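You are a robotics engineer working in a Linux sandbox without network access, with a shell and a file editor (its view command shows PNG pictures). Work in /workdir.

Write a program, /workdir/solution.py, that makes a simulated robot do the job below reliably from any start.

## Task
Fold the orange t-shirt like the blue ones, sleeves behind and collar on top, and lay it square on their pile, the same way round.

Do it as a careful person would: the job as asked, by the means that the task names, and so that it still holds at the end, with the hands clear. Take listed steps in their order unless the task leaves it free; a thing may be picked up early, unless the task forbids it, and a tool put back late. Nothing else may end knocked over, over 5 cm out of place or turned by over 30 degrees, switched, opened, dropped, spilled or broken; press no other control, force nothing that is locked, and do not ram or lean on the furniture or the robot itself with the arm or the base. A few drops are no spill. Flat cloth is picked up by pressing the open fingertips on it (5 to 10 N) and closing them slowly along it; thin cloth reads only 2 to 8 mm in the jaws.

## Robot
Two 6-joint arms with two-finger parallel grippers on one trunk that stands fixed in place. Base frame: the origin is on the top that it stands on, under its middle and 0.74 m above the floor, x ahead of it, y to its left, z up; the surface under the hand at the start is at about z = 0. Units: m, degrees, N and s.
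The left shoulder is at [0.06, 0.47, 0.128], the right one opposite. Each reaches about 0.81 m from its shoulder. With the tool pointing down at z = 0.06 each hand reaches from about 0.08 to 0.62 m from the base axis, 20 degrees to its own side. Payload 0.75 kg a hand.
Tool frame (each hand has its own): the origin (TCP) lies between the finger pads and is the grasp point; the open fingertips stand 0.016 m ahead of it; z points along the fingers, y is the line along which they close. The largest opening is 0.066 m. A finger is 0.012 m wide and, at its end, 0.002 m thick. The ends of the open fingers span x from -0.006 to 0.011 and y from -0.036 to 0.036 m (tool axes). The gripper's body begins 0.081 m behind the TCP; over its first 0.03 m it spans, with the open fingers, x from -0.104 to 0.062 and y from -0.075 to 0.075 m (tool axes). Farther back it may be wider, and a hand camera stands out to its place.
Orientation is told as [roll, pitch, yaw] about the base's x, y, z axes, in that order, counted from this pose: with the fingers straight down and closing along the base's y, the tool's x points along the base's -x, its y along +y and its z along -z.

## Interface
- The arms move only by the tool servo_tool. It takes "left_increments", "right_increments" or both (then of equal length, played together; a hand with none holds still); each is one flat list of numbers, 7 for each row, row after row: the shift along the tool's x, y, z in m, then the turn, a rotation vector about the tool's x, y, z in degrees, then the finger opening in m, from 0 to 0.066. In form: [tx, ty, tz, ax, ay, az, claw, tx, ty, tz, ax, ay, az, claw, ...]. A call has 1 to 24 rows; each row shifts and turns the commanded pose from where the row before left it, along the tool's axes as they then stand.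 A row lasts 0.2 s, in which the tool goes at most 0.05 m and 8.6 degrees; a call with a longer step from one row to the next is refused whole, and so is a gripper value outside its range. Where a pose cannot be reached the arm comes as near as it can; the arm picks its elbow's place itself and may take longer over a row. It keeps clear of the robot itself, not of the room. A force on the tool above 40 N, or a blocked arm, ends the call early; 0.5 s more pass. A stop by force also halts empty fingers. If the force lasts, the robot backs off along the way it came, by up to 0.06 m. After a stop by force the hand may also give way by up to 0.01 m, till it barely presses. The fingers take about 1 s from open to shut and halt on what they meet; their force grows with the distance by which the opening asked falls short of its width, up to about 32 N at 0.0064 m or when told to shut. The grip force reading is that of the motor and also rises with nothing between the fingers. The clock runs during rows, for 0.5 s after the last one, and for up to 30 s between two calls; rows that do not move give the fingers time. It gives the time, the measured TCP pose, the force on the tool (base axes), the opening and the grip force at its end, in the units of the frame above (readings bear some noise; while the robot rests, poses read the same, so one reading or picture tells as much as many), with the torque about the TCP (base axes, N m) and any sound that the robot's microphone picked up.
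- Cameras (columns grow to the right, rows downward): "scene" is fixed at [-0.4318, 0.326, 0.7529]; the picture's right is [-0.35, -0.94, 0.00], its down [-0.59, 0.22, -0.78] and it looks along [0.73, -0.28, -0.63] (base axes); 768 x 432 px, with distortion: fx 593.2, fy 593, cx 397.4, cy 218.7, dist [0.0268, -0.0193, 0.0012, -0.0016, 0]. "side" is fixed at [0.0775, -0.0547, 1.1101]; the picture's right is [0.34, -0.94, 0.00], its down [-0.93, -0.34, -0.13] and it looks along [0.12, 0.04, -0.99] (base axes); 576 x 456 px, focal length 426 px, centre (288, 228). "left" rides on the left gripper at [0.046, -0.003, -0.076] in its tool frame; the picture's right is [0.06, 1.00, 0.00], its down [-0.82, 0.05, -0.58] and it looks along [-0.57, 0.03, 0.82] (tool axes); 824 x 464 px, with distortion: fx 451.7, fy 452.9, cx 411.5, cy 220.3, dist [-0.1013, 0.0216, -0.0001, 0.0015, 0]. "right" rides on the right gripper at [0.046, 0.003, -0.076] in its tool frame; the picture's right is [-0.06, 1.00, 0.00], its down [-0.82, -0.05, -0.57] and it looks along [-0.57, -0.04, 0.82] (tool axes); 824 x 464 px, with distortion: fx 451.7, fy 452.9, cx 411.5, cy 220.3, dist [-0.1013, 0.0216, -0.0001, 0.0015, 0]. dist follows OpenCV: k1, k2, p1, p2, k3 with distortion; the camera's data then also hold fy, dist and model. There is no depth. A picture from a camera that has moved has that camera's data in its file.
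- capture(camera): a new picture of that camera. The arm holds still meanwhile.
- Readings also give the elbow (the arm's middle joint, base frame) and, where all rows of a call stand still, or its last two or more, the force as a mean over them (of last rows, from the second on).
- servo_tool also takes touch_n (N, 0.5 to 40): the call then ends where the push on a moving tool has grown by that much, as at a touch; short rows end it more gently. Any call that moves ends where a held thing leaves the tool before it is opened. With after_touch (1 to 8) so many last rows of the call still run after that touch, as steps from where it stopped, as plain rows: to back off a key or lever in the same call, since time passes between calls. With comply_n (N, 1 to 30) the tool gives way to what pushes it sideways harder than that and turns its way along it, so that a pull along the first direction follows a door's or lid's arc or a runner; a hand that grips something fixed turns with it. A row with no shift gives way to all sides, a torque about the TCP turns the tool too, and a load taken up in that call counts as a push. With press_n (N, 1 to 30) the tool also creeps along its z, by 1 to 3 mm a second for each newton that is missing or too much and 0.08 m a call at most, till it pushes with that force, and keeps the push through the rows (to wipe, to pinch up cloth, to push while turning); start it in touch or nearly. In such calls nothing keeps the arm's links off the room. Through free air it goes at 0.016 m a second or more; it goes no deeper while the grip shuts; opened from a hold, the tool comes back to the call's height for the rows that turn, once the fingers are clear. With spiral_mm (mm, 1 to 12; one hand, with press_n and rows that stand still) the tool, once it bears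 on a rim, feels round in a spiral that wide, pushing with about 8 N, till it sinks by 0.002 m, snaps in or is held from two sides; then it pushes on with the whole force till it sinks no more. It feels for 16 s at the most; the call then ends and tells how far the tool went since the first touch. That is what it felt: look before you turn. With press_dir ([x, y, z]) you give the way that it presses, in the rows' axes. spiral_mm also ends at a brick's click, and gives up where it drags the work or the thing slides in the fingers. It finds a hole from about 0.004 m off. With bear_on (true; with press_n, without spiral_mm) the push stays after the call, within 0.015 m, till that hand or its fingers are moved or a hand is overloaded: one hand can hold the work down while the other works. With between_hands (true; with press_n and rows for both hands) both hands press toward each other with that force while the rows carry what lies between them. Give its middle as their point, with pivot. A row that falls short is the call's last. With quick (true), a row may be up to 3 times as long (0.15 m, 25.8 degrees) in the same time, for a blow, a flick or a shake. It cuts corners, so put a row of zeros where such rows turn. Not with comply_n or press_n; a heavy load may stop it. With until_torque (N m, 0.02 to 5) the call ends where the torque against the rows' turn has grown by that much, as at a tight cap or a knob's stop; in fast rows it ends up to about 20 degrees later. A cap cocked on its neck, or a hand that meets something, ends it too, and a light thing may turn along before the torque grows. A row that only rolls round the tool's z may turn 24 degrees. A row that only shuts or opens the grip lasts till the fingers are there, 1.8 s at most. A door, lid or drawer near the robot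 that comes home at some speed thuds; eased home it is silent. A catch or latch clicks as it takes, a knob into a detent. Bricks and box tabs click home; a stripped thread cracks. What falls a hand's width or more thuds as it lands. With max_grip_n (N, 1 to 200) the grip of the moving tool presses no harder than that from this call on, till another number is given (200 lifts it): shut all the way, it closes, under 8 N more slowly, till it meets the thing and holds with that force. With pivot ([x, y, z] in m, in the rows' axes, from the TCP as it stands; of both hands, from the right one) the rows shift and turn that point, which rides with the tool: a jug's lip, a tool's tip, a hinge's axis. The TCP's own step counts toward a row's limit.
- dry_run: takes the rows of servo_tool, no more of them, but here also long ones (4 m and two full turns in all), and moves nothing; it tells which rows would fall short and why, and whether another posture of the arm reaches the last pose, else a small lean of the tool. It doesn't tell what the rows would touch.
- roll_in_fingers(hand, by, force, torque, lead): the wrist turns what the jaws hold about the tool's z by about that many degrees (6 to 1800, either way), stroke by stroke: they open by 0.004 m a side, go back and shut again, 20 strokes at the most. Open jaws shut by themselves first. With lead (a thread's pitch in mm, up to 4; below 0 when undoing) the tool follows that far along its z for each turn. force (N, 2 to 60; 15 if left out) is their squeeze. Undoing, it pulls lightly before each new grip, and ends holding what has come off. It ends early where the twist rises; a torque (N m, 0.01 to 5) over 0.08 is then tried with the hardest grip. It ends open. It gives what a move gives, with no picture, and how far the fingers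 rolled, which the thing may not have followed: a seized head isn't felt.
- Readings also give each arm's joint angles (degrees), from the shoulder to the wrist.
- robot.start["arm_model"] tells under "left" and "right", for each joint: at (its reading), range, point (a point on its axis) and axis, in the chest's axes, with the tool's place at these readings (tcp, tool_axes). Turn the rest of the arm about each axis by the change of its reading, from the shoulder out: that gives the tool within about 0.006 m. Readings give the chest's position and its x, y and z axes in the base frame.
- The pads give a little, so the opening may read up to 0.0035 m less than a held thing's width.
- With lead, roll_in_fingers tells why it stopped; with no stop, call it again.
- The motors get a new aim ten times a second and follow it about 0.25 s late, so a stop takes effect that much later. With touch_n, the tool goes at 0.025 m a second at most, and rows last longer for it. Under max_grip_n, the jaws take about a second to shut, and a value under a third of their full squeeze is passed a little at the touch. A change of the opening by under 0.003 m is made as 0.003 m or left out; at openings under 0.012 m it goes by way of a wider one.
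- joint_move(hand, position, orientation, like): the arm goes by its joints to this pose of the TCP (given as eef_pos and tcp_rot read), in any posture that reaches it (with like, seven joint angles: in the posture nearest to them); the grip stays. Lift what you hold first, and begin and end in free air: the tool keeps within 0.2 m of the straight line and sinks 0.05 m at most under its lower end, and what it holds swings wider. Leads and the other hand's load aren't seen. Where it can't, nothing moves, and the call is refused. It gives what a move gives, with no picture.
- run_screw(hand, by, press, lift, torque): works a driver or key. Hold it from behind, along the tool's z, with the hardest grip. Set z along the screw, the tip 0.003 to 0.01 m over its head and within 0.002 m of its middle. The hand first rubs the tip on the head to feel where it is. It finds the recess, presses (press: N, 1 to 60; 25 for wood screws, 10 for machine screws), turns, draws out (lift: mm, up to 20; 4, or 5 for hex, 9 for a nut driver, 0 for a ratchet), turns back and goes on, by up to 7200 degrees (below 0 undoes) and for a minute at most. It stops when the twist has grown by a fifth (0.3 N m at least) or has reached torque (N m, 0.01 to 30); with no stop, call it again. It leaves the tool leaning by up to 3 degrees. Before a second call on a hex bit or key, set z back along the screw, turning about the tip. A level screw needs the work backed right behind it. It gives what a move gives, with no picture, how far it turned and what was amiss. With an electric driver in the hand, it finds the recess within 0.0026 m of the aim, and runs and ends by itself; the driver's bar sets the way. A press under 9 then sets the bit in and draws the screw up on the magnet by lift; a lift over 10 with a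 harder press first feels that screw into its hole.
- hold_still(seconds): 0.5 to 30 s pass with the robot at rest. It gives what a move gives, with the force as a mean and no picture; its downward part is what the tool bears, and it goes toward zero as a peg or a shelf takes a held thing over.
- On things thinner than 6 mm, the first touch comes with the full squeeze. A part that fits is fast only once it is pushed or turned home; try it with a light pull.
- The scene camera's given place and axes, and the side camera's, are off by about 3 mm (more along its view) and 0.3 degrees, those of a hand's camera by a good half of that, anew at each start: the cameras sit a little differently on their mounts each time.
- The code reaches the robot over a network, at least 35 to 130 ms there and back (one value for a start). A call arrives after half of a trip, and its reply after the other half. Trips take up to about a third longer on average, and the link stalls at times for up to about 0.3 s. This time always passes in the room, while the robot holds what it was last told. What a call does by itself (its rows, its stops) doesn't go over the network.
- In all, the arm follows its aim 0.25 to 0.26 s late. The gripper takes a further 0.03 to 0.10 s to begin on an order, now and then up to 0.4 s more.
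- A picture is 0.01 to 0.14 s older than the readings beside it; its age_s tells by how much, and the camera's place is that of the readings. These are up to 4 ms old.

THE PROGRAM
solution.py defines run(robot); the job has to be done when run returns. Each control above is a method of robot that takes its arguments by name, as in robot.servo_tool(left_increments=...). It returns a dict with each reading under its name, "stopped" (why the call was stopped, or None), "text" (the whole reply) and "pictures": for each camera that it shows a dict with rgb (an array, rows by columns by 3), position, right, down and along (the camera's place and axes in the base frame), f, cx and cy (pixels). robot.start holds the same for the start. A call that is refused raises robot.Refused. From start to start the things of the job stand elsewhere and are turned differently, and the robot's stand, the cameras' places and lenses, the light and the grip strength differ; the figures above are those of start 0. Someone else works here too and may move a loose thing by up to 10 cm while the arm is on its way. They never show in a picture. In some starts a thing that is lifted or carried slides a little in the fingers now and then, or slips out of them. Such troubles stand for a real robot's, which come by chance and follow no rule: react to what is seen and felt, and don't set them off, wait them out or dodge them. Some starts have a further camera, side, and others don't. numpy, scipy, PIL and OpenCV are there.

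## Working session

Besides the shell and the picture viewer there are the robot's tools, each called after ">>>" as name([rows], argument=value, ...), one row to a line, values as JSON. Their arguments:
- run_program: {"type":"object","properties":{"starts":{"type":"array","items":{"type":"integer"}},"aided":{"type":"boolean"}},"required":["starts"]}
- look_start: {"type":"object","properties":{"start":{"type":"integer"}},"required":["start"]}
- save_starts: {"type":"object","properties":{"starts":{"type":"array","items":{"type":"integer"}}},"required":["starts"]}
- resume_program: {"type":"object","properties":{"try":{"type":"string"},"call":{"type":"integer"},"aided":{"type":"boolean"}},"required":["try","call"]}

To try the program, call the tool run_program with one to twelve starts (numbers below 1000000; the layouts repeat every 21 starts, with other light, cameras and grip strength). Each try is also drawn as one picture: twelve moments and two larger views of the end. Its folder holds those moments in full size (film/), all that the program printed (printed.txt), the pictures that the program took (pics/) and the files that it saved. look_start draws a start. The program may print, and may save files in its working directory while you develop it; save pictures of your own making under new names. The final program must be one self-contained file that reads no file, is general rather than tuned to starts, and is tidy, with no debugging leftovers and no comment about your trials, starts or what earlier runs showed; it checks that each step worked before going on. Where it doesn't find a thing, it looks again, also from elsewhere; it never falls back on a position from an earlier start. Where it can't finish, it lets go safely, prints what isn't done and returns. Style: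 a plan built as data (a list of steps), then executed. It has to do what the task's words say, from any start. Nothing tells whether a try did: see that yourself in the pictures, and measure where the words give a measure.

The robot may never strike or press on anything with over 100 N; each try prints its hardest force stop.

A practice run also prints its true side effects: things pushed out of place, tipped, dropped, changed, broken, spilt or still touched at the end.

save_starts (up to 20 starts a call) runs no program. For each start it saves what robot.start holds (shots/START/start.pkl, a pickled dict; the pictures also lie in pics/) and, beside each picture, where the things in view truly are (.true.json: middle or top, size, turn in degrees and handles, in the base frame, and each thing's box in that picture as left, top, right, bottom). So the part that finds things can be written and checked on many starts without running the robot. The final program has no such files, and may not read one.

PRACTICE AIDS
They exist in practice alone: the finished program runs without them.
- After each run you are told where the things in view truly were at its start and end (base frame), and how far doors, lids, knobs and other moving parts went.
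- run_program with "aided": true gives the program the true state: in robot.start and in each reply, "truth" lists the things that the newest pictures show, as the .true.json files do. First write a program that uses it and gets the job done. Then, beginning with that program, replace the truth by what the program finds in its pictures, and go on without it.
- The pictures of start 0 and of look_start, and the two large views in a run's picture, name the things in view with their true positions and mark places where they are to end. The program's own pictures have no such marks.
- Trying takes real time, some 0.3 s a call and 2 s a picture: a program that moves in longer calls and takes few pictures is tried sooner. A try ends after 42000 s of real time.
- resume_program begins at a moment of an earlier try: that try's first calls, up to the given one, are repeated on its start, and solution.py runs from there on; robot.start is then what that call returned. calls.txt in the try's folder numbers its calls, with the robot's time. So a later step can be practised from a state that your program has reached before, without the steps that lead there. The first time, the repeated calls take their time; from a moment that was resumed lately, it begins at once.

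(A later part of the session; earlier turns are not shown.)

```bash
cd /workdir; mkdir -p dev view; cat > dev/mont.py <<'E'
import sys,cv2,numpy as np
def mont(ims,cols,out,scale=1.0,labels=None):
    h=max(i.shape[0] for i in ims); w=max(i.shape[1] for i in ims)
    rows=(len(ims)+cols-1)//cols
    M=np.zeros((rows*h,cols*w,3),np.uint8)
    for k,i in enumerate(ims):
        i=i.copy()
        if i.ndim==2: i=cv2.cvtColor(i,cv2.COLOR_GRAY2BGR)
        if labels: cv2.putText(i,str(labels[k]),(5,22),0,0.7,(0,255,255),2)
        M[(k//cols)*h:(k//cols)*h+i.shape[0],(k%cols)*w:(k%cols)*w+i.shape[1]]=i
    if scale!=1: M=cv2.resize(M,None,fx=scale,fy=scale,interpolation=cv2.INTER_AREA if scale<1 else cv2.INTER_CUBIC)
    cv2.imwrite(out,M)
if __name__=='__main__':
    out,cols,sc=sys.argv[1],int(sys.argv[2]),float(sys.argv[3])
    fs=sys.argv[4:]
    mont([cv2.imread(f) for f in fs],cols,out,sc,[f.split('/')[-1][:-4] if 'shots' not in f else f.split('/')[1] for f in fs])
E
python3 dev/mont.py view/a.png 4 0.62 $(for i in $(seq 0 20) 21 22 42; do echo shots/$i/pics/000_scene.png; done)
python3 dev/mont.py view/b.png 5 0.66 $(for i in $(seq 0 20) 21 22 23 42; do echo shots/$i/pics/000_side.png; done)
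python3 - <<'E'
import json,pickle
for i in list(range(24))+[42]:
    t=json.load(open(f'shots/{i}/pics/000_side.true.json'))
    d=pickle.load(open(f'shots/{i}/start.pkl','rb'))
    print(i,list(d['pictures']), d['pictures']['scene']['position'], d['pictures']['side']['position'], d['arm_model']['left'][0] if isinstance(d['arm_model']['left'],list) else '')
    for o in (t if isinstance(t,list) else t.get('things',t)): print('    ',o)
E
```

```text
0 ['scene', 'right', 'left', 'side'] [-0.4318  0.326   0.7529] [ 0.0775 -0.0547  1.1101] 
     {'name': 'orange t-shirt', 'centre': [0.158, 0.187, 0.028], 'corners': [[0.187, 0.079, 0.012], [0.265, 0.153, 0.001], [0.125, 0.298, 0.023], [0.06, 0.198, 0.007]], 'top_z': 0.071, 'own_corners': [[0.125, 0.147, 0.002], [0.131, 0.208, 0.002], [0.089, 0.219, 0.01], [0.189, 0.125, 0.001]], 'lies_open': 0.2, 'neck': [0.211, 0.22, 0.016], 'box': [164, 189, 253, 257]}
     {'name': 'folded blue t-shirt', 'centre': [0.259, -0.218, 0.031], 'size': [0.189, 0.229, 0.021], 'yaw': -107.0, 'tilt': 0, 'foot_top_z': [0.021, 0.042], 'box': [322, 191, 420, 291]}
     {'name': 'folded blue t-shirt', 'centre': [0.258, -0.214, 0.01], 'size': [0.189, 0.229, 0.021], 'yaw': -109.0, 'tilt': 0, 'foot_top_z': [-0.002, 0.022], 'box': [318, 194, 370, 291]}
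     {'name': 'shallow washing basket', 'centre': [0.48, 0.65, 0.03], 'size': [0.27, 0.22, 0.06], 'yaw': -90.0, 'tilt': 0, 'foot_top_z': [0.0, 0.06], 'box': [28, 0, 154, 101]}
1 ['scene', 'right', 'left', 'side'] [-0.787   0.2106  1.0225] [ 0.0458 -0.0639  1.1291] 
     {'name': 'orange t-shirt', 'centre': [0.12, 0.149, 0.028], 'corners': [[0.095, 0.04, 0.012], [0.199, 0.07, 0.001], [0.142, 0.264, 0.023], [0.039, 0.205, 0.007]], 'top_z': 0.071, 'own_corners': [[0.072, 0.13, 0.002], [0.106, 0.181, 0.002], [0.073, 0.21, 0.01], [0.118, 0.08, 0.001]], 'lies_open': 0.2, 'neck': [0.182, 0.154, 0.016], 'box': [157, 258, 246, 330]}
     {'name': 'shallow washing basket', 'centre': [0.43, 0.6, 0.03], 'size': [0.27, 0.22, 0.06], 'yaw': -90.0, 'tilt': 0, 'foot_top_z': [0.0, 0.06], 'box': [0, 142, 90, 229]}
     {'name': 'folded blue t-shirt', 'centre': [0.073, -0.228, 0.031], 'size': [0.189, 0.229, 0.021], 'yaw': -75.0, 'tilt': 0, 'foot_top_z': [0.021, 0.042], 'box': [307, 259, 397, 356]}
2 ['scene', 'right', 'left', 'side'] [ 0.1473 -0.7283  0.8356] [-0.0384 -0.045   1.0872] 
     {'name': 'orange t-shirt', 'centre': [0.147, 0.06, 0.028], 'corners': [[0.184, -0.045, 0.012], [0.256, 0.036, 0.001], [0.104, 0.169, 0.023], [0.048, 0.064, 0.007]], 'top_z': 0.071, 'own_corners': [[0.117, 0.018, 0.002], [0.117, 0.08, 0.002], [0.075, 0.087, 0.01], [0.182, 0.001, 0.001]], 'lies_open': 0.2, 'neck': [0.196, 0.098, 0.015], 'box': [204, 220, 300, 305]}
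     {'name': 'folded blue t-shirt', 'centre': [0.207, -0.188, 0.031], 'size': [0.189, 0.229, 0.021], 'yaw': -96.0, 'tilt': 0, 'foot_top_z': [0.021, 0.042], 'box': [319, 202, 406, 303]}
     {'name': 'folded blue t-shirt', 'centre': [0.206, -0.19, 0.01], 'size': [0.189, 0.229, 0.021], 'yaw': -99.0, 'tilt': 0, 'foot_top_z': [-0.002, 0.022], 'box': [314, 211, 383, 306]}
     {'name': 'shallow washing basket', 'centre': [0.43, 0.6, 0.03], 'size': [0.27, 0.22, 0.06], 'yaw': -90.0, 'tilt': 0, 'foot_top_z': [0.0, 0.06], 'box': [0, 75, 114, 174]}
3 ['scene', 'right', 'left', 'side'] [-0.0466 -0.3861  0.6981] [0.0147 0.2714 0.8684] 
     {'name': 'orange t-shirt', 'centre': [0.219, 0.025, 0.028], 'corners': [[0.234, -0.086, 0.012], [0.321, -0.022, 0.001], [0.199, 0.14, 0.023], [0.123, 0.049, 0.007]], 'top_z': 0.071, 'own_corners': [[0.181, -0.01, 0.002], [0.194, 0.05, 0.002], [0.154, 0.066, 0.01], [0.242, -0.04, 0.001]], 'lies_open': 0.2, 'neck': [0.275, 0.052, 0.016], 'box': [201, 235, 329, 374]}
     {'name': 'folded blue t-shirt', 'centre': [0.233, -0.251, 0.031], 'size': [0.189, 0.229, 0.021], 'yaw': -104.0, 'tilt': 0, 'foot_top_z': [0.021, 0.042], 'box': [283, 105, 439, 236]}
     {'name': 'folded blue t-shirt', 'centre': [0.231, -0.249, 0.01], 'size': [0.189, 0.229, 0.021], 'yaw': -107.0, 'tilt': 0, 'foot_top_z': [-0.002, 0.022], 'box': [283, 165, 436, 247]}
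     {'name': 'shallow washing basket', 'centre': [0.48, 0.55, 0.03], 'size': [0.27, 0.22, 0.06], 'yaw': -90.0, 'tilt': 0, 'foot_top_z': [0.0, 0.06]}
4 ['scene', 'right', 'left', 'side'] [-0.1183  0.4591  0.8502] [-0.1162 -0.2314  1.0277] 
     {'name': 'orange t-shirt', 'centre': [0.069, 0.162, 0.028], 'corners': [[0.101, 0.055, 0.012], [0.177, 0.131, 0.001], [0.033, 0.273, 0.023], [-0.029, 0.172, 0.007]], 'top_z': 0.071, 'own_corners': [[0.037, 0.122, 0.002], [0.041, 0.184, 0.002], [-0.001, 0.193, 0.01], [0.102, 0.102, 0.001]], 'lies_open': 0.2, 'neck': [0.121, 0.197, 0.015], 'box': [76, 266, 193, 353]}
     {'name': 'folded blue t-shirt', 'centre': [0.099, -0.216, 0.031], 'size': [0.189, 0.229, 0.021], 'yaw': -107.0, 'tilt': 0, 'foot_top_z': [0.021, 0.042], 'box': [253, 297, 386, 434]}
     {'name': 'folded blue t-shirt', 'centre': [0.097, -0.212, 0.01], 'size': [0.189, 0.229, 0.021], 'yaw': -109.0, 'tilt': 0, 'foot_top_z': [-0.002, 0.022], 'box': [249, 316, 319, 436]}
5 ['scene', 'right', 'left', 'side'] [-0.4154  0.1731  0.8642] [ 0.0738 -0.1419  1.1129] 
     {'name': 'orange t-shirt', 'centre': [0.237, 0.173, 0.028], 'corners': [[0.229, 0.061, 0.012], [0.327, 0.106, 0.001], [0.242, 0.289, 0.023], [0.148, 0.216, 0.007]], 'top_z': 0.071, 'own_corners': [[0.193, 0.146, 0.002], [0.218, 0.202, 0.002], [0.182, 0.226, 0.01], [0.246, 0.104, 0.001]], 'lies_open': 0.2, 'neck': [0.298, 0.187, 0.016], 'box': [122, 180, 225, 261]}
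     {'name': 'folded blue t-shirt', 'centre': [0.24, -0.265, 0.031], 'size': [0.189, 0.229, 0.021], 'yaw': -90.0, 'tilt': 0, 'foot_top_z': [0.021, 0.042], 'box': [315, 231, 420, 349]}
     {'name': 'folded blue t-shirt', 'centre': [0.239, -0.263, 0.01], 'size': [0.189, 0.229, 0.021], 'yaw': -92.0, 'tilt': 0, 'foot_top_z': [-0.002, 0.022], 'box': [310, 239, 385, 351]}
     {'name': 'shallow washing basket', 'centre': [0.48, 0.65, 0.03], 'size': [0.27, 0.22, 0.06], 'yaw': -90.0, 'tilt': 0, 'foot_top_z': [0.0, 0.06], 'box': [0, 15, 95, 119]}
6 ['scene', 'right', 'left', 'side'] [-0.2588  0.6109  0.7685] [-0.0365 -0.0946  1.1263] 
     {'name': 'orange t-shirt', 'centre': [0.232, 0.161, 0.028], 'corners': [[0.235, 0.05, 0.012], [0.328, 0.104, 0.001], [0.225, 0.278, 0.023], [0.139, 0.195, 0.007]], 'top_z': 0.071, 'own_corners': [[0.19, 0.131, 0.002], [0.21, 0.189, 0.002], [0.171, 0.209, 0.01], [0.247, 0.094, 0.001]], 'lies_open': 0.2, 'neck': [0.291, 0.182, 0.016], 'box': [157, 197, 250, 267]}
     {'name': 'shallow washing basket', 'centre': [0.48, 0.6, 0.03], 'size': [0.27, 0.22, 0.06], 'yaw': -90.0, 'tilt': 0, 'foot_top_z': [0.0, 0.06], 'box': [5, 67, 126, 160]}
     {'name': 'folded blue t-shirt', 'centre': [0.156, -0.177, 0.031], 'size': [0.189, 0.229, 0.021], 'yaw': -97.0, 'tilt': 0, 'foot_top_z': [0.021, 0.042], 'box': [291, 237, 382, 339]}
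     {'name': 'folded blue t-shirt', 'centre': [0.154, -0.179, 0.01], 'size': [0.189, 0.229, 0.021], 'yaw': -99.0, 'tilt': 0, 'foot_top_z': [-0.002, 0.022], 'box': [286, 245, 355, 342]}
7 ['scene', 'right', 'left', 'side'] [-0.2068  0.6217  0.7783] [-0.1863  0.0074  1.441 ] 
     {'name': 'orange t-shirt', 'centre': [0.158, 0.177, 0.028], 'corners': [[0.176, 0.067, 0.012], [0.261, 0.133, 0.001], [0.135, 0.291, 0.023], [0.061, 0.198, 0.007]], 'top_z': 0.071, 'own_corners': [[0.121, 0.141, 0.002], [0.133, 0.201, 0.002], [0.092, 0.215, 0.01], [0.183, 0.112, 0.001]], 'lies_open': 0.2, 'neck': [0.214, 0.205, 0.015], 'box': [164, 229, 263, 312]}
     {'name': 'shallow washing basket', 'centre': [0.48, 0.65, 0.03], 'size': [0.27, 0.22, 0.06], 'yaw': -90.0, 'tilt': 0, 'foot_top_z': [0.0, 0.06], 'box': [0, 96, 86, 187]}
     {'name': 'folded blue t-shirt', 'centre': [0.24, -0.138, 0.031], 'size': [0.189, 0.229, 0.021], 'yaw': -64.0, 'tilt': 0, 'foot_top_z': [0.021, 0.042], 'box': [299, 188, 402, 290]}
     {'name': 'folded blue t-shirt', 'centre': [0.237, -0.138, 0.01], 'size': [0.189, 0.229, 0.021], 'yaw': -66.0, 'tilt': 0, 'foot_top_z': [-0.002, 0.022], 'box': [299, 223, 399, 294]}
8 ['scene', 'right', 'left', 'side'] [-0.1935  0.446   0.8129] [-0.1366 -0.1736  1.0216] 
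     {'name': 'orange t-shirt', 'centre': [0.148, 0.184, 0.028], 'corners': [[0.176, 0.075, 0.012], [0.255, 0.149, 0.001], [0.116, 0.295, 0.023], [0.05, 0.196, 0.007]], 'top_z': 0.071, 'own_corners': [[0.115, 0.145, 0.002], [0.121, 0.206, 0.002], [0.079, 0.217, 0.01], [0.178, 0.121, 0.001]], 'lies_open': 0.2, 'neck': [0.201, 0.217, 0.016], 'box': [102, 234, 214, 317]}
     {'name': 'folded blue t-shirt', 'centre': [0.199, -0.216, 0.031], 'size': [0.189, 0.229, 0.021], 'yaw': -62.0, 'tilt': 0, 'foot_top_z': [0.021, 0.042], 'box': [299, 245, 407, 357]}
     {'name': 'folded blue t-shirt', 'centre': [0.196, -0.217, 0.01], 'size': [0.189, 0.229, 0.021], 'yaw': -65.0, 'tilt': 0, 'foot_top_z': [-0.002, 0.022], 'box': [298, 272, 401, 362]}
9 ['scene', 'right', 'left', 'side'] [-0.5024  0.3537  0.7715] [-0.2573 -0.1217  1.4303] 
     {'name': 'orange t-shirt', 'centre': [0.23, 0.156, 0.028], 'corners': [[0.198, 0.049, 0.012], [0.304, 0.072, 0.001], [0.259, 0.269, 0.023], [0.152, 0.217, 0.007]], 'top_z': 0.071, 'own_corners': [[0.181, 0.14, 0.002], [0.218, 0.189, 0.002], [0.187, 0.22, 0.01], [0.224, 0.088, 0.001]], 'lies_open': 0.2, 'neck': [0.292, 0.158, 0.016], 'box': [175, 208, 266, 278]}
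     {'name': 'folded blue t-shirt', 'centre': [0.192, -0.201, 0.031], 'size': [0.189, 0.229, 0.021], 'yaw': -108.0, 'tilt': 0, 'foot_top_z': [0.021, 0.042], 'box': [312, 240, 416, 345]}
     {'name': 'folded blue t-shirt', 'centre': [0.19, -0.196, 0.01], 'size': [0.189, 0.229, 0.021], 'yaw': -111.0, 'tilt': 0, 'foot_top_z': [-0.002, 0.022], 'box': [307, 249, 371, 349]}
     {'name': 'shallow washing basket', 'centre': [0.48, 0.65, 0.03], 'size': [0.27, 0.22, 0.06], 'yaw': -90.0, 'tilt': 0, 'foot_top_z': [0.0, 0.06], 'box': [0, 74, 122, 165]}
10 ['scene', 'right', 'left', 'side'] [ 0.204  -0.7626  0.7811] [-0.0622 -0.0873  1.0828] 
     {'name': 'orange t-shirt', 'centre': [0.168, 0.085, 0.028], 'corners': [[0.135, -0.022, 0.012], [0.24, -0.001, 0.001], [0.199, 0.197, 0.023], [0.091, 0.147, 0.007]], 'top_z': 0.071, 'own_corners': [[0.119, 0.069, 0.002], [0.156, 0.118, 0.002], [0.126, 0.149, 0.01], [0.161, 0.016, 0.001]], 'lies_open': 0.2, 'neck': [0.23, 0.085, 0.016], 'box': [169, 211, 272, 294]}
     {'name': 'folded blue t-shirt', 'centre': [0.252, -0.206, 0.031], 'size': [0.189, 0.229, 0.021], 'yaw': -89.0, 'tilt': 0, 'foot_top_z': [0.021, 0.042], 'box': [317, 180, 403, 283]}
     {'name': 'folded blue t-shirt', 'centre': [0.251, -0.203, 0.01], 'size': [0.189, 0.229, 0.021], 'yaw': -92.0, 'tilt': 0, 'foot_top_z': [-0.002, 0.022], 'box': [312, 193, 390, 289]}
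     {'name': 'shallow washing basket', 'centre': [0.48, 0.6, 0.03], 'size': [0.27, 0.22, 0.06], 'yaw': -90.0, 'tilt': 0, 'foot_top_z': [0.0, 0.06], 'box': [0, 51, 90, 150]}
11 ['scene', 'right', 'left', 'side'] [-0.2633  0.5311  0.5446] [0.0817 0.0569 0.9051] 
     {'name': 'orange t-shirt', 'centre': [0.162, 0.073, 0.028], 'corners': [[0.216, -0.025, 0.012], [0.274, 0.066, 0.001], [0.103, 0.173, 0.023], [0.064, 0.061, 0.007]], 'top_z': 0.071, 'own_corners': [[0.139, 0.027, 0.002], [0.13, 0.087, 0.002], [0.087, 0.087, 0.01], [0.207, 0.02, 0.001]], 'lies_open': 0.2, 'neck': [0.205, 0.118, 0.015], 'box': [168, 235, 300, 400]}
     {'name': 'folded blue t-shirt', 'centre': [0.254, -0.226, 0.031], 'size': [0.189, 0.229, 0.021], 'yaw': -115.0, 'tilt': 0, 'foot_top_z': [0.021, 0.042], 'box': [191, 39, 363, 188]}
     {'name': 'folded blue t-shirt', 'centre': [0.252, -0.218, 0.01], 'size': [0.189, 0.229, 0.021], 'yaw': -118.0, 'tilt': 0, 'foot_top_z': [-0.002, 0.022], 'box': [193, 96, 360, 197]}
12 ['scene', 'right', 'left', 'side'] [-0.4443  0.1473  0.9151] [-0.1486 -0.0402  1.4653] 
     {'name': 'orange t-shirt', 'centre': [0.187, 0.094, 0.028], 'corners': [[0.186, -0.017, 0.012], [0.281, 0.033, 0.001], [0.185, 0.211, 0.023], [0.096, 0.132, 0.007]], 'top_z': 0.071, 'own_corners': [[0.145, 0.065, 0.002], [0.167, 0.123, 0.002], [0.129, 0.144, 0.01], [0.2, 0.027, 0.001]], 'lies_open': 0.2, 'neck': [0.247, 0.113, 0.015], 'box': [193, 203, 289, 276]}
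     {'name': 'shallow washing basket', 'centre': [0.43, 0.6, 0.03], 'size': [0.27, 0.22, 0.06], 'yaw': -90.0, 'tilt': 0, 'foot_top_z': [0.0, 0.06], 'box': [0, 80, 108, 177]}
     {'name': 'folded blue t-shirt', 'centre': [0.071, -0.226, 0.031], 'size': [0.189, 0.229, 0.021], 'yaw': -111.0, 'tilt': 0, 'foot_top_z': [0.021, 0.042], 'box': [326, 244, 427, 353]}
13 ['scene', 'right', 'left', 'side'] [-0.4746 -0.0676  0.8564] [-0.1793 -0.1096  1.4241] 
     {'name': 'orange t-shirt', 'centre': [0.134, 0.122, 0.028], 'corners': [[0.117, 0.012, 0.012], [0.218, 0.048, 0.001], [0.148, 0.238, 0.023], [0.049, 0.172, 0.007]], 'top_z': 0.071, 'own_corners': [[0.088, 0.099, 0.002], [0.118, 0.153, 0.002], [0.083, 0.179, 0.01], [0.137, 0.053, 0.001]], 'lies_open': 0.2, 'neck': [0.196, 0.132, 0.015], 'box': [159, 212, 257, 288]}
     {'name': 'folded blue t-shirt', 'centre': [0.179, -0.214, 0.031], 'size': [0.189, 0.229, 0.021], 'yaw': -117.0, 'tilt': 0, 'foot_top_z': [0.021, 0.042], 'box': [301, 202, 410, 311]}
     {'name': 'folded blue t-shirt', 'centre': [0.177, -0.205, 0.01], 'size': [0.189, 0.229, 0.021], 'yaw': -120.0, 'tilt': 0, 'foot_top_z': [-0.002, 0.022], 'box': [297, 209, 357, 313]}
     {'name': 'shallow washing basket', 'centre': [0.43, 0.65, 0.03], 'size': [0.27, 0.22, 0.06], 'yaw': -90.0, 'tilt': 0, 'foot_top_z': [0.0, 0.06], 'box': [0, 52, 84, 152]}
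14 ['scene', 'right', 'left', 'side'] [-0.605   0.1702  0.7252] [-0.2498 -0.1044  1.4333] 
     {'name': 'orange t-shirt', 'centre': [0.112, 0.142, 0.028], 'corners': [[0.17, 0.046, 0.012], [0.224, 0.139, 0.001], [0.049, 0.24, 0.023], [0.015, 0.126, 0.007]], 'top_z': 0.071, 'own_corners': [[0.091, 0.095, 0.002], [0.08, 0.155, 0.002], [0.037, 0.154, 0.01], [0.159, 0.091, 0.001]], 'lies_open': 0.2, 'neck': [0.154, 0.189, 0.016], 'box': [163, 229, 257, 308]}
     {'name': 'shallow washing basket', 'centre': [0.43, 0.6, 0.03], 'size': [0.27, 0.22, 0.06], 'yaw': -90.0, 'tilt': 0, 'foot_top_z': [0.0, 0.06], 'box': [15, 78, 126, 172]}
     {'name': 'folded blue t-shirt', 'centre': [0.151, -0.202, 0.031], 'size': [0.189, 0.229, 0.021], 'yaw': -63.0, 'tilt': 0, 'foot_top_z': [0.021, 0.042], 'box': [313, 234, 411, 335]}
     {'name': 'folded blue t-shirt', 'centre': [0.147, -0.204, 0.01], 'size': [0.189, 0.229, 0.021], 'yaw': -65.0, 'tilt': 0, 'foot_top_z': [-0.002, 0.022], 'box': [312, 262, 407, 339]}
15 ['scene', 'right', 'left', 'side'] [-0.3203  0.4963  0.7946] [-0.1656 -0.2262  1.0596] 
     {'name': 'orange t-shirt', 'centre': [0.167, 0.049, 0.028], 'corners': [[0.167, -0.062, 0.012], [0.261, -0.01, 0.001], [0.162, 0.166, 0.023], [0.075, 0.086, 0.007]], 'top_z': 0.071, 'own_corners': [[0.124, 0.02, 0.002], [0.145, 0.077, 0.002], [0.107, 0.098, 0.01], [0.18, -0.018, 0.001]], 'lies_open': 0.2, 'neck': [0.226, 0.069, 0.016], 'box': [158, 240, 266, 321]}
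     {'name': 'folded blue t-shirt', 'centre': [0.165, -0.236, 0.031], 'size': [0.189, 0.229, 0.021], 'yaw': -86.0, 'tilt': 0, 'foot_top_z': [0.021, 0.042], 'box': [293, 266, 398, 386]}
     {'name': 'folded blue t-shirt', 'centre': [0.166, -0.231, 0.01], 'size': [0.189, 0.229, 0.021], 'yaw': -89.0, 'tilt': 0, 'foot_top_z': [-0.002, 0.022], 'box': [288, 279, 372, 392]}
     {'name': 'shallow washing basket', 'centre': [0.43, 0.6, 0.03], 'size': [0.27, 0.22, 0.06], 'yaw': -90.0, 'tilt': 0, 'foot_top_z': [0.0, 0.06], 'box': [0, 62, 111, 168]}
16 ['scene', 'right', 'left', 'side'] [-0.2491  0.3567  0.9018] [-9.0000e-04 -2.2160e-01  1.0839e+00] 
     {'name': 'orange t-shirt', 'centre': [0.173, 0.164, 0.028], 'corners': [[0.148, 0.056, 0.012], [0.251, 0.084, 0.001], [0.196, 0.279, 0.023], [0.092, 0.221, 0.007]], 'top_z': 0.071, 'own_corners': [[0.125, 0.145, 0.002], [0.159, 0.196, 0.002], [0.127, 0.225, 0.01], [0.171, 0.095, 0.001]], 'lies_open': 0.2, 'neck': [0.235, 0.169, 0.015], 'box': [65, 167, 184, 261]}
     {'name': 'folded blue t-shirt', 'centre': [0.151, -0.214, 0.031], 'size': [0.189, 0.229, 0.021], 'yaw': -59.0, 'tilt': 0, 'foot_top_z': [0.021, 0.042], 'box': [253, 223, 373, 355]}
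     {'name': 'folded blue t-shirt', 'centre': [0.147, -0.216, 0.01], 'size': [0.189, 0.229, 0.021], 'yaw': -62.0, 'tilt': 0, 'foot_top_z': [-0.002, 0.022], 'box': [253, 257, 367, 358]}
     {'name': 'shallow washing basket', 'centre': [0.48, 0.65, 0.03], 'size': [0.27, 0.22, 0.06], 'yaw': -90.0, 'tilt': 0, 'foot_top_z': [0.0, 0.06], 'box': [0, 0, 35, 69]}
17 ['scene', 'right', 'left', 'side'] [-0.4886  0.2306  0.7379] [-0.0701 -0.0745  1.0725] 
     {'name': 'orange t-shirt', 'centre': [0.182, 0.132, 0.028], 'corners': [[0.197, 0.021, 0.012], [0.284, 0.085, 0.001], [0.162, 0.247, 0.023], [0.086, 0.156, 0.007]], 'top_z': 0.071, 'own_corners': [[0.144, 0.097, 0.002], [0.157, 0.157, 0.002], [0.117, 0.172, 0.01], [0.205, 0.067, 0.001]], 'lies_open': 0.2, 'neck': [0.238, 0.159, 0.016], 'box': [158, 190, 260, 270]}
     {'name': 'folded blue t-shirt', 'centre': [0.108, -0.205, 0.031], 'size': [0.189, 0.229, 0.021], 'yaw': -82.0, 'tilt': 0, 'foot_top_z': [0.021, 0.042], 'box': [314, 230, 399, 331]}
     {'name': 'shallow washing basket', 'centre': [0.43, 0.6, 0.03], 'size': [0.27, 0.22, 0.06], 'yaw': -90.0, 'tilt': 0, 'foot_top_z': [0.0, 0.06], 'box': [0, 53, 101, 156]}
     {'name': 'folded blue t-shirt', 'centre': [0.108, -0.197, 0.01], 'size': [0.189, 0.229, 0.021], 'yaw': -85.0, 'tilt': 0, 'foot_top_z': [-0.002, 0.022], 'box': [313, 244, 392, 335]}
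18 ['scene', 'right', 'left', 'side'] [-0.0033 -0.3646  0.7045] [0.1343 0.1944 0.9167] 
     {'name': 'orange t-shirt', 'centre': [0.245, 0.071, 0.028], 'corners': [[0.274, -0.036, 0.012], [0.352, 0.037, 0.001], [0.212, 0.183, 0.023], [0.147, 0.084, 0.007]], 'top_z': 0.071, 'own_corners': [[0.212, 0.032, 0.002], [0.218, 0.093, 0.002], [0.176, 0.104, 0.01], [0.276, 0.01, 0.001]], 'lies_open': 0.2, 'neck': [0.298, 0.105, 0.016], 'box': [142, 134, 282, 286]}
     {'name': 'folded blue t-shirt', 'centre': [0.22, -0.255, 0.031], 'size': [0.189, 0.229, 0.021], 'yaw': -105.0, 'tilt': 0, 'foot_top_z': [0.021, 0.042], 'box': [186, 0, 311, 56]}
     {'name': 'folded blue t-shirt', 'centre': [0.219, -0.252, 0.01], 'size': [0.189, 0.229, 0.021], 'yaw': -108.0, 'tilt': 0, 'foot_top_z': [-0.002, 0.022], 'box': [169, 0, 317, 68]}
     {'name': 'shallow washing basket', 'centre': [0.48, 0.55, 0.03], 'size': [0.27, 0.22, 0.06], 'yaw': -90.0, 'tilt': 0, 'foot_top_z': [0.0, 0.06]}
19 ['scene', 'right', 'left', 'side'] [-0.0637 -0.4826  0.5784] [-0.0037  0.0742  0.8905] 
     {'name': 'orange t-shirt', 'centre': [0.213, 0.08, 0.028], 'corners': [[0.208, -0.031, 0.012], [0.305, 0.016, 0.001], [0.216, 0.197, 0.023], [0.124, 0.122, 0.007]], 'top_z': 0.071, 'own_corners': [[0.17, 0.053, 0.002], [0.194, 0.11, 0.002], [0.157, 0.133, 0.01], [0.224, 0.012, 0.001]], 'lies_open': 0.2, 'neck': [0.274, 0.096, 0.016], 'box': [231, 154, 370, 262]}
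     {'name': 'folded blue t-shirt', 'centre': [0.266, -0.271, 0.031], 'size': [0.189, 0.229, 0.021], 'yaw': -73.0, 'tilt': 0, 'foot_top_z': [0.021, 0.042], 'box': [459, 135, 576, 276]}
     {'name': 'folded blue t-shirt', 'centre': [0.264, -0.264, 0.01], 'size': [0.189, 0.229, 0.021], 'yaw': -76.0, 'tilt': 0, 'foot_top_z': [-0.002, 0.022], 'box': [454, 163, 576, 281]}
20 ['scene', 'right', 'left', 'side'] [-0.184  -0.455   1.0642] [-0.0705  0.2808  0.902 ] 
     {'name': 'orange t-shirt', 'centre': [0.228, 0.053, 0.028], 'corners': [[0.218, -0.058, 0.012], [0.317, -0.016, 0.001], [0.235, 0.169, 0.023], [0.14, 0.098, 0.007]], 'top_z': 0.071, 'own_corners': [[0.183, 0.027, 0.002], [0.21, 0.083, 0.002], [0.174, 0.107, 0.01], [0.236, -0.016, 0.001]], 'lies_open': 0.2, 'neck': [0.289, 0.066, 0.015], 'box': [234, 213, 358, 333]}
     {'name': 'folded blue t-shirt', 'centre': [0.222, -0.246, 0.031], 'size': [0.189, 0.229, 0.021], 'yaw': -81.0, 'tilt': 0, 'foot_top_z': [0.021, 0.042], 'box': [373, 131, 518, 255]}
     {'name': 'folded blue t-shirt', 'centre': [0.222, -0.237, 0.01], 'size': [0.189, 0.229, 0.021], 'yaw': -84.0, 'tilt': 0, 'foot_top_z': [-0.002, 0.022], 'box': [371, 187, 515, 265]}
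     {'name': 'shallow washing basket', 'centre': [0.48, 0.55, 0.03], 'size': [0.27, 0.22, 0.06], 'yaw': -90.0, 'tilt': 0, 'foot_top_z': [0.0, 0.06], 'box': [3, 240, 61, 359]}
21 ['scene', 'right', 'left', 'side'] [-0.3206  0.5731  0.757 ] [-0.1328  0.0022  1.0971] 
     {'name': 'orange t-shirt', 'centre': [0.158, 0.187, 0.028], 'corners': [[0.187, 0.079, 0.012], [0.265, 0.153, 0.001], [0.125, 0.298, 0.023], [0.06, 0.198, 0.007]], 'top_z': 0.071, 'own_corners': [[0.125, 0.147, 0.002], [0.131, 0.208, 0.002], [0.089, 0.219, 0.01], [0.189, 0.125, 0.001]], 'lies_open': 0.2, 'neck': [0.211, 0.22, 0.016], 'box': [165, 222, 263, 305]}
     {'name': 'folded blue t-shirt', 'centre': [0.259, -0.218, 0.031], 'size': [0.189, 0.229, 0.021], 'yaw': -107.0, 'tilt': 0, 'foot_top_z': [0.021, 0.042], 'box': [343, 182, 434, 280]}
     {'name': 'shallow washing basket', 'centre': [0.48, 0.65, 0.03], 'size': [0.27, 0.22, 0.06], 'yaw': -90.0, 'tilt': 0, 'foot_top_z': [0.0, 0.06], 'box': [9, 93, 109, 179]}
     {'name': 'folded blue t-shirt', 'centre': [0.258, -0.214, 0.01], 'size': [0.189, 0.229, 0.021], 'yaw': -109.0, 'tilt': 0, 'foot_top_z': [-0.002, 0.022], 'box': [338, 190, 406, 284]}
22 ['scene', 'right', 'left', 'side'] [ 0.2125 -0.7495  0.8099] [-0.2915 -0.1847  1.4053] 
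     {'name': 'orange t-shirt', 'centre': [0.12, 0.149, 0.028], 'corners': [[0.095, 0.04, 0.012], [0.199, 0.07, 0.001], [0.142, 0.264, 0.023], [0.039, 0.205, 0.007]], 'top_z': 0.071, 'own_corners': [[0.072, 0.13, 0.002], [0.106, 0.181, 0.002], [0.073, 0.21, 0.01], [0.118, 0.08, 0.001]], 'lies_open': 0.2, 'neck': [0.182, 0.154, 0.016], 'box': [152, 238, 246, 311]}
     {'name': 'shallow washing basket', 'centre': [0.43, 0.6, 0.03], 'size': [0.27, 0.22, 0.06], 'yaw': -90.0, 'tilt': 0, 'foot_top_z': [0.0, 0.06], 'box': [9, 78, 133, 171]}
     {'name': 'folded blue t-shirt', 'centre': [0.073, -0.228, 0.031], 'size': [0.189, 0.229, 0.021], 'yaw': -75.0, 'tilt': 0, 'foot_top_z': [0.021, 0.042], 'box': [310, 289, 392, 388]}
23 ['scene', 'right', 'left', 'side'] [-0.6403  0.2826  0.658 ] [-0.0495  0.1428  1.1328] 
     {'name': 'orange t-shirt', 'centre': [0.147, 0.06, 0.028], 'corners': [[0.184, -0.045, 0.012], [0.256, 0.036, 0.001], [0.104, 0.169, 0.023], [0.048, 0.064, 0.007]], 'top_z': 0.071, 'own_corners': [[0.117, 0.018, 0.002], [0.117, 0.08, 0.002], [0.075, 0.087, 0.01], [0.182, 0.001, 0.001]], 'lies_open': 0.2, 'neck': [0.196, 0.098, 0.015], 'box': [254, 241, 345, 337]}
     {'name': 'shallow washing basket', 'centre': [0.43, 0.6, 0.03], 'size': [0.27, 0.22, 0.06], 'yaw': -90.0, 'tilt': 0, 'foot_top_z': [0.0, 0.06], 'box': [0, 172, 109, 291]}
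     {'name': 'folded blue t-shirt', 'centre': [0.207, -0.188, 0.031], 'size': [0.189, 0.229, 0.021], 'yaw': -96.0, 'tilt': 0, 'foot_top_z': [0.021, 0.042], 'box': [356, 190, 450, 289]}
     {'name': 'folded blue t-shirt', 'centre': [0.206, -0.19, 0.01], 'size': [0.189, 0.229, 0.021], 'yaw': -99.0, 'tilt': 0, 'foot_top_z': [-0.002, 0.022], 'box': [354, 211, 444, 293]}
42 ['scene', 'right', 'left', 'side'] [-0.5037  0.0333  0.8136] [0.0153 0.0113 1.1162] 
     {'name': 'orange t-shirt', 'centre': [0.158, 0.187, 0.028], 'corners': [[0.187, 0.079, 0.012], [0.265, 0.153, 0.001], [0.125, 0.298, 0.023], [0.06, 0.198, 0.007]], 'top_z': 0.071, 'own_corners': [[0.125, 0.147, 0.002], [0.131, 0.208, 0.002], [0.089, 0.219, 0.01], [0.189, 0.125, 0.001]], 'lies_open': 0.2, 'neck': [0.211, 0.22, 0.016], 'box': [181, 229, 270, 304]}
     {'name': 'folded blue t-shirt', 'centre': [0.259, -0.218, 0.031], 'size': [0.189, 0.229, 0.021], 'yaw': -107.0, 'tilt': 0, 'foot_top_z': [0.021, 0.042], 'box': [343, 201, 430, 296]}
     {'name': 'folded blue t-shirt', 'centre': [0.258, -0.214, 0.01], 'size': [0.189, 0.229, 0.021], 'yaw': -109.0, 'tilt': 0, 'foot_top_z': [-0.002, 0.022], 'box': [338, 206, 398, 298]}
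     {'name': 'shallow washing basket', 'centre': [0.48, 0.65, 0.03], 'size': [0.27, 0.22, 0.06], 'yaw': -90.0, 'tilt': 0, 'foot_top_z': [0.0, 0.06], 'box': [33, 88, 136, 177]}
```

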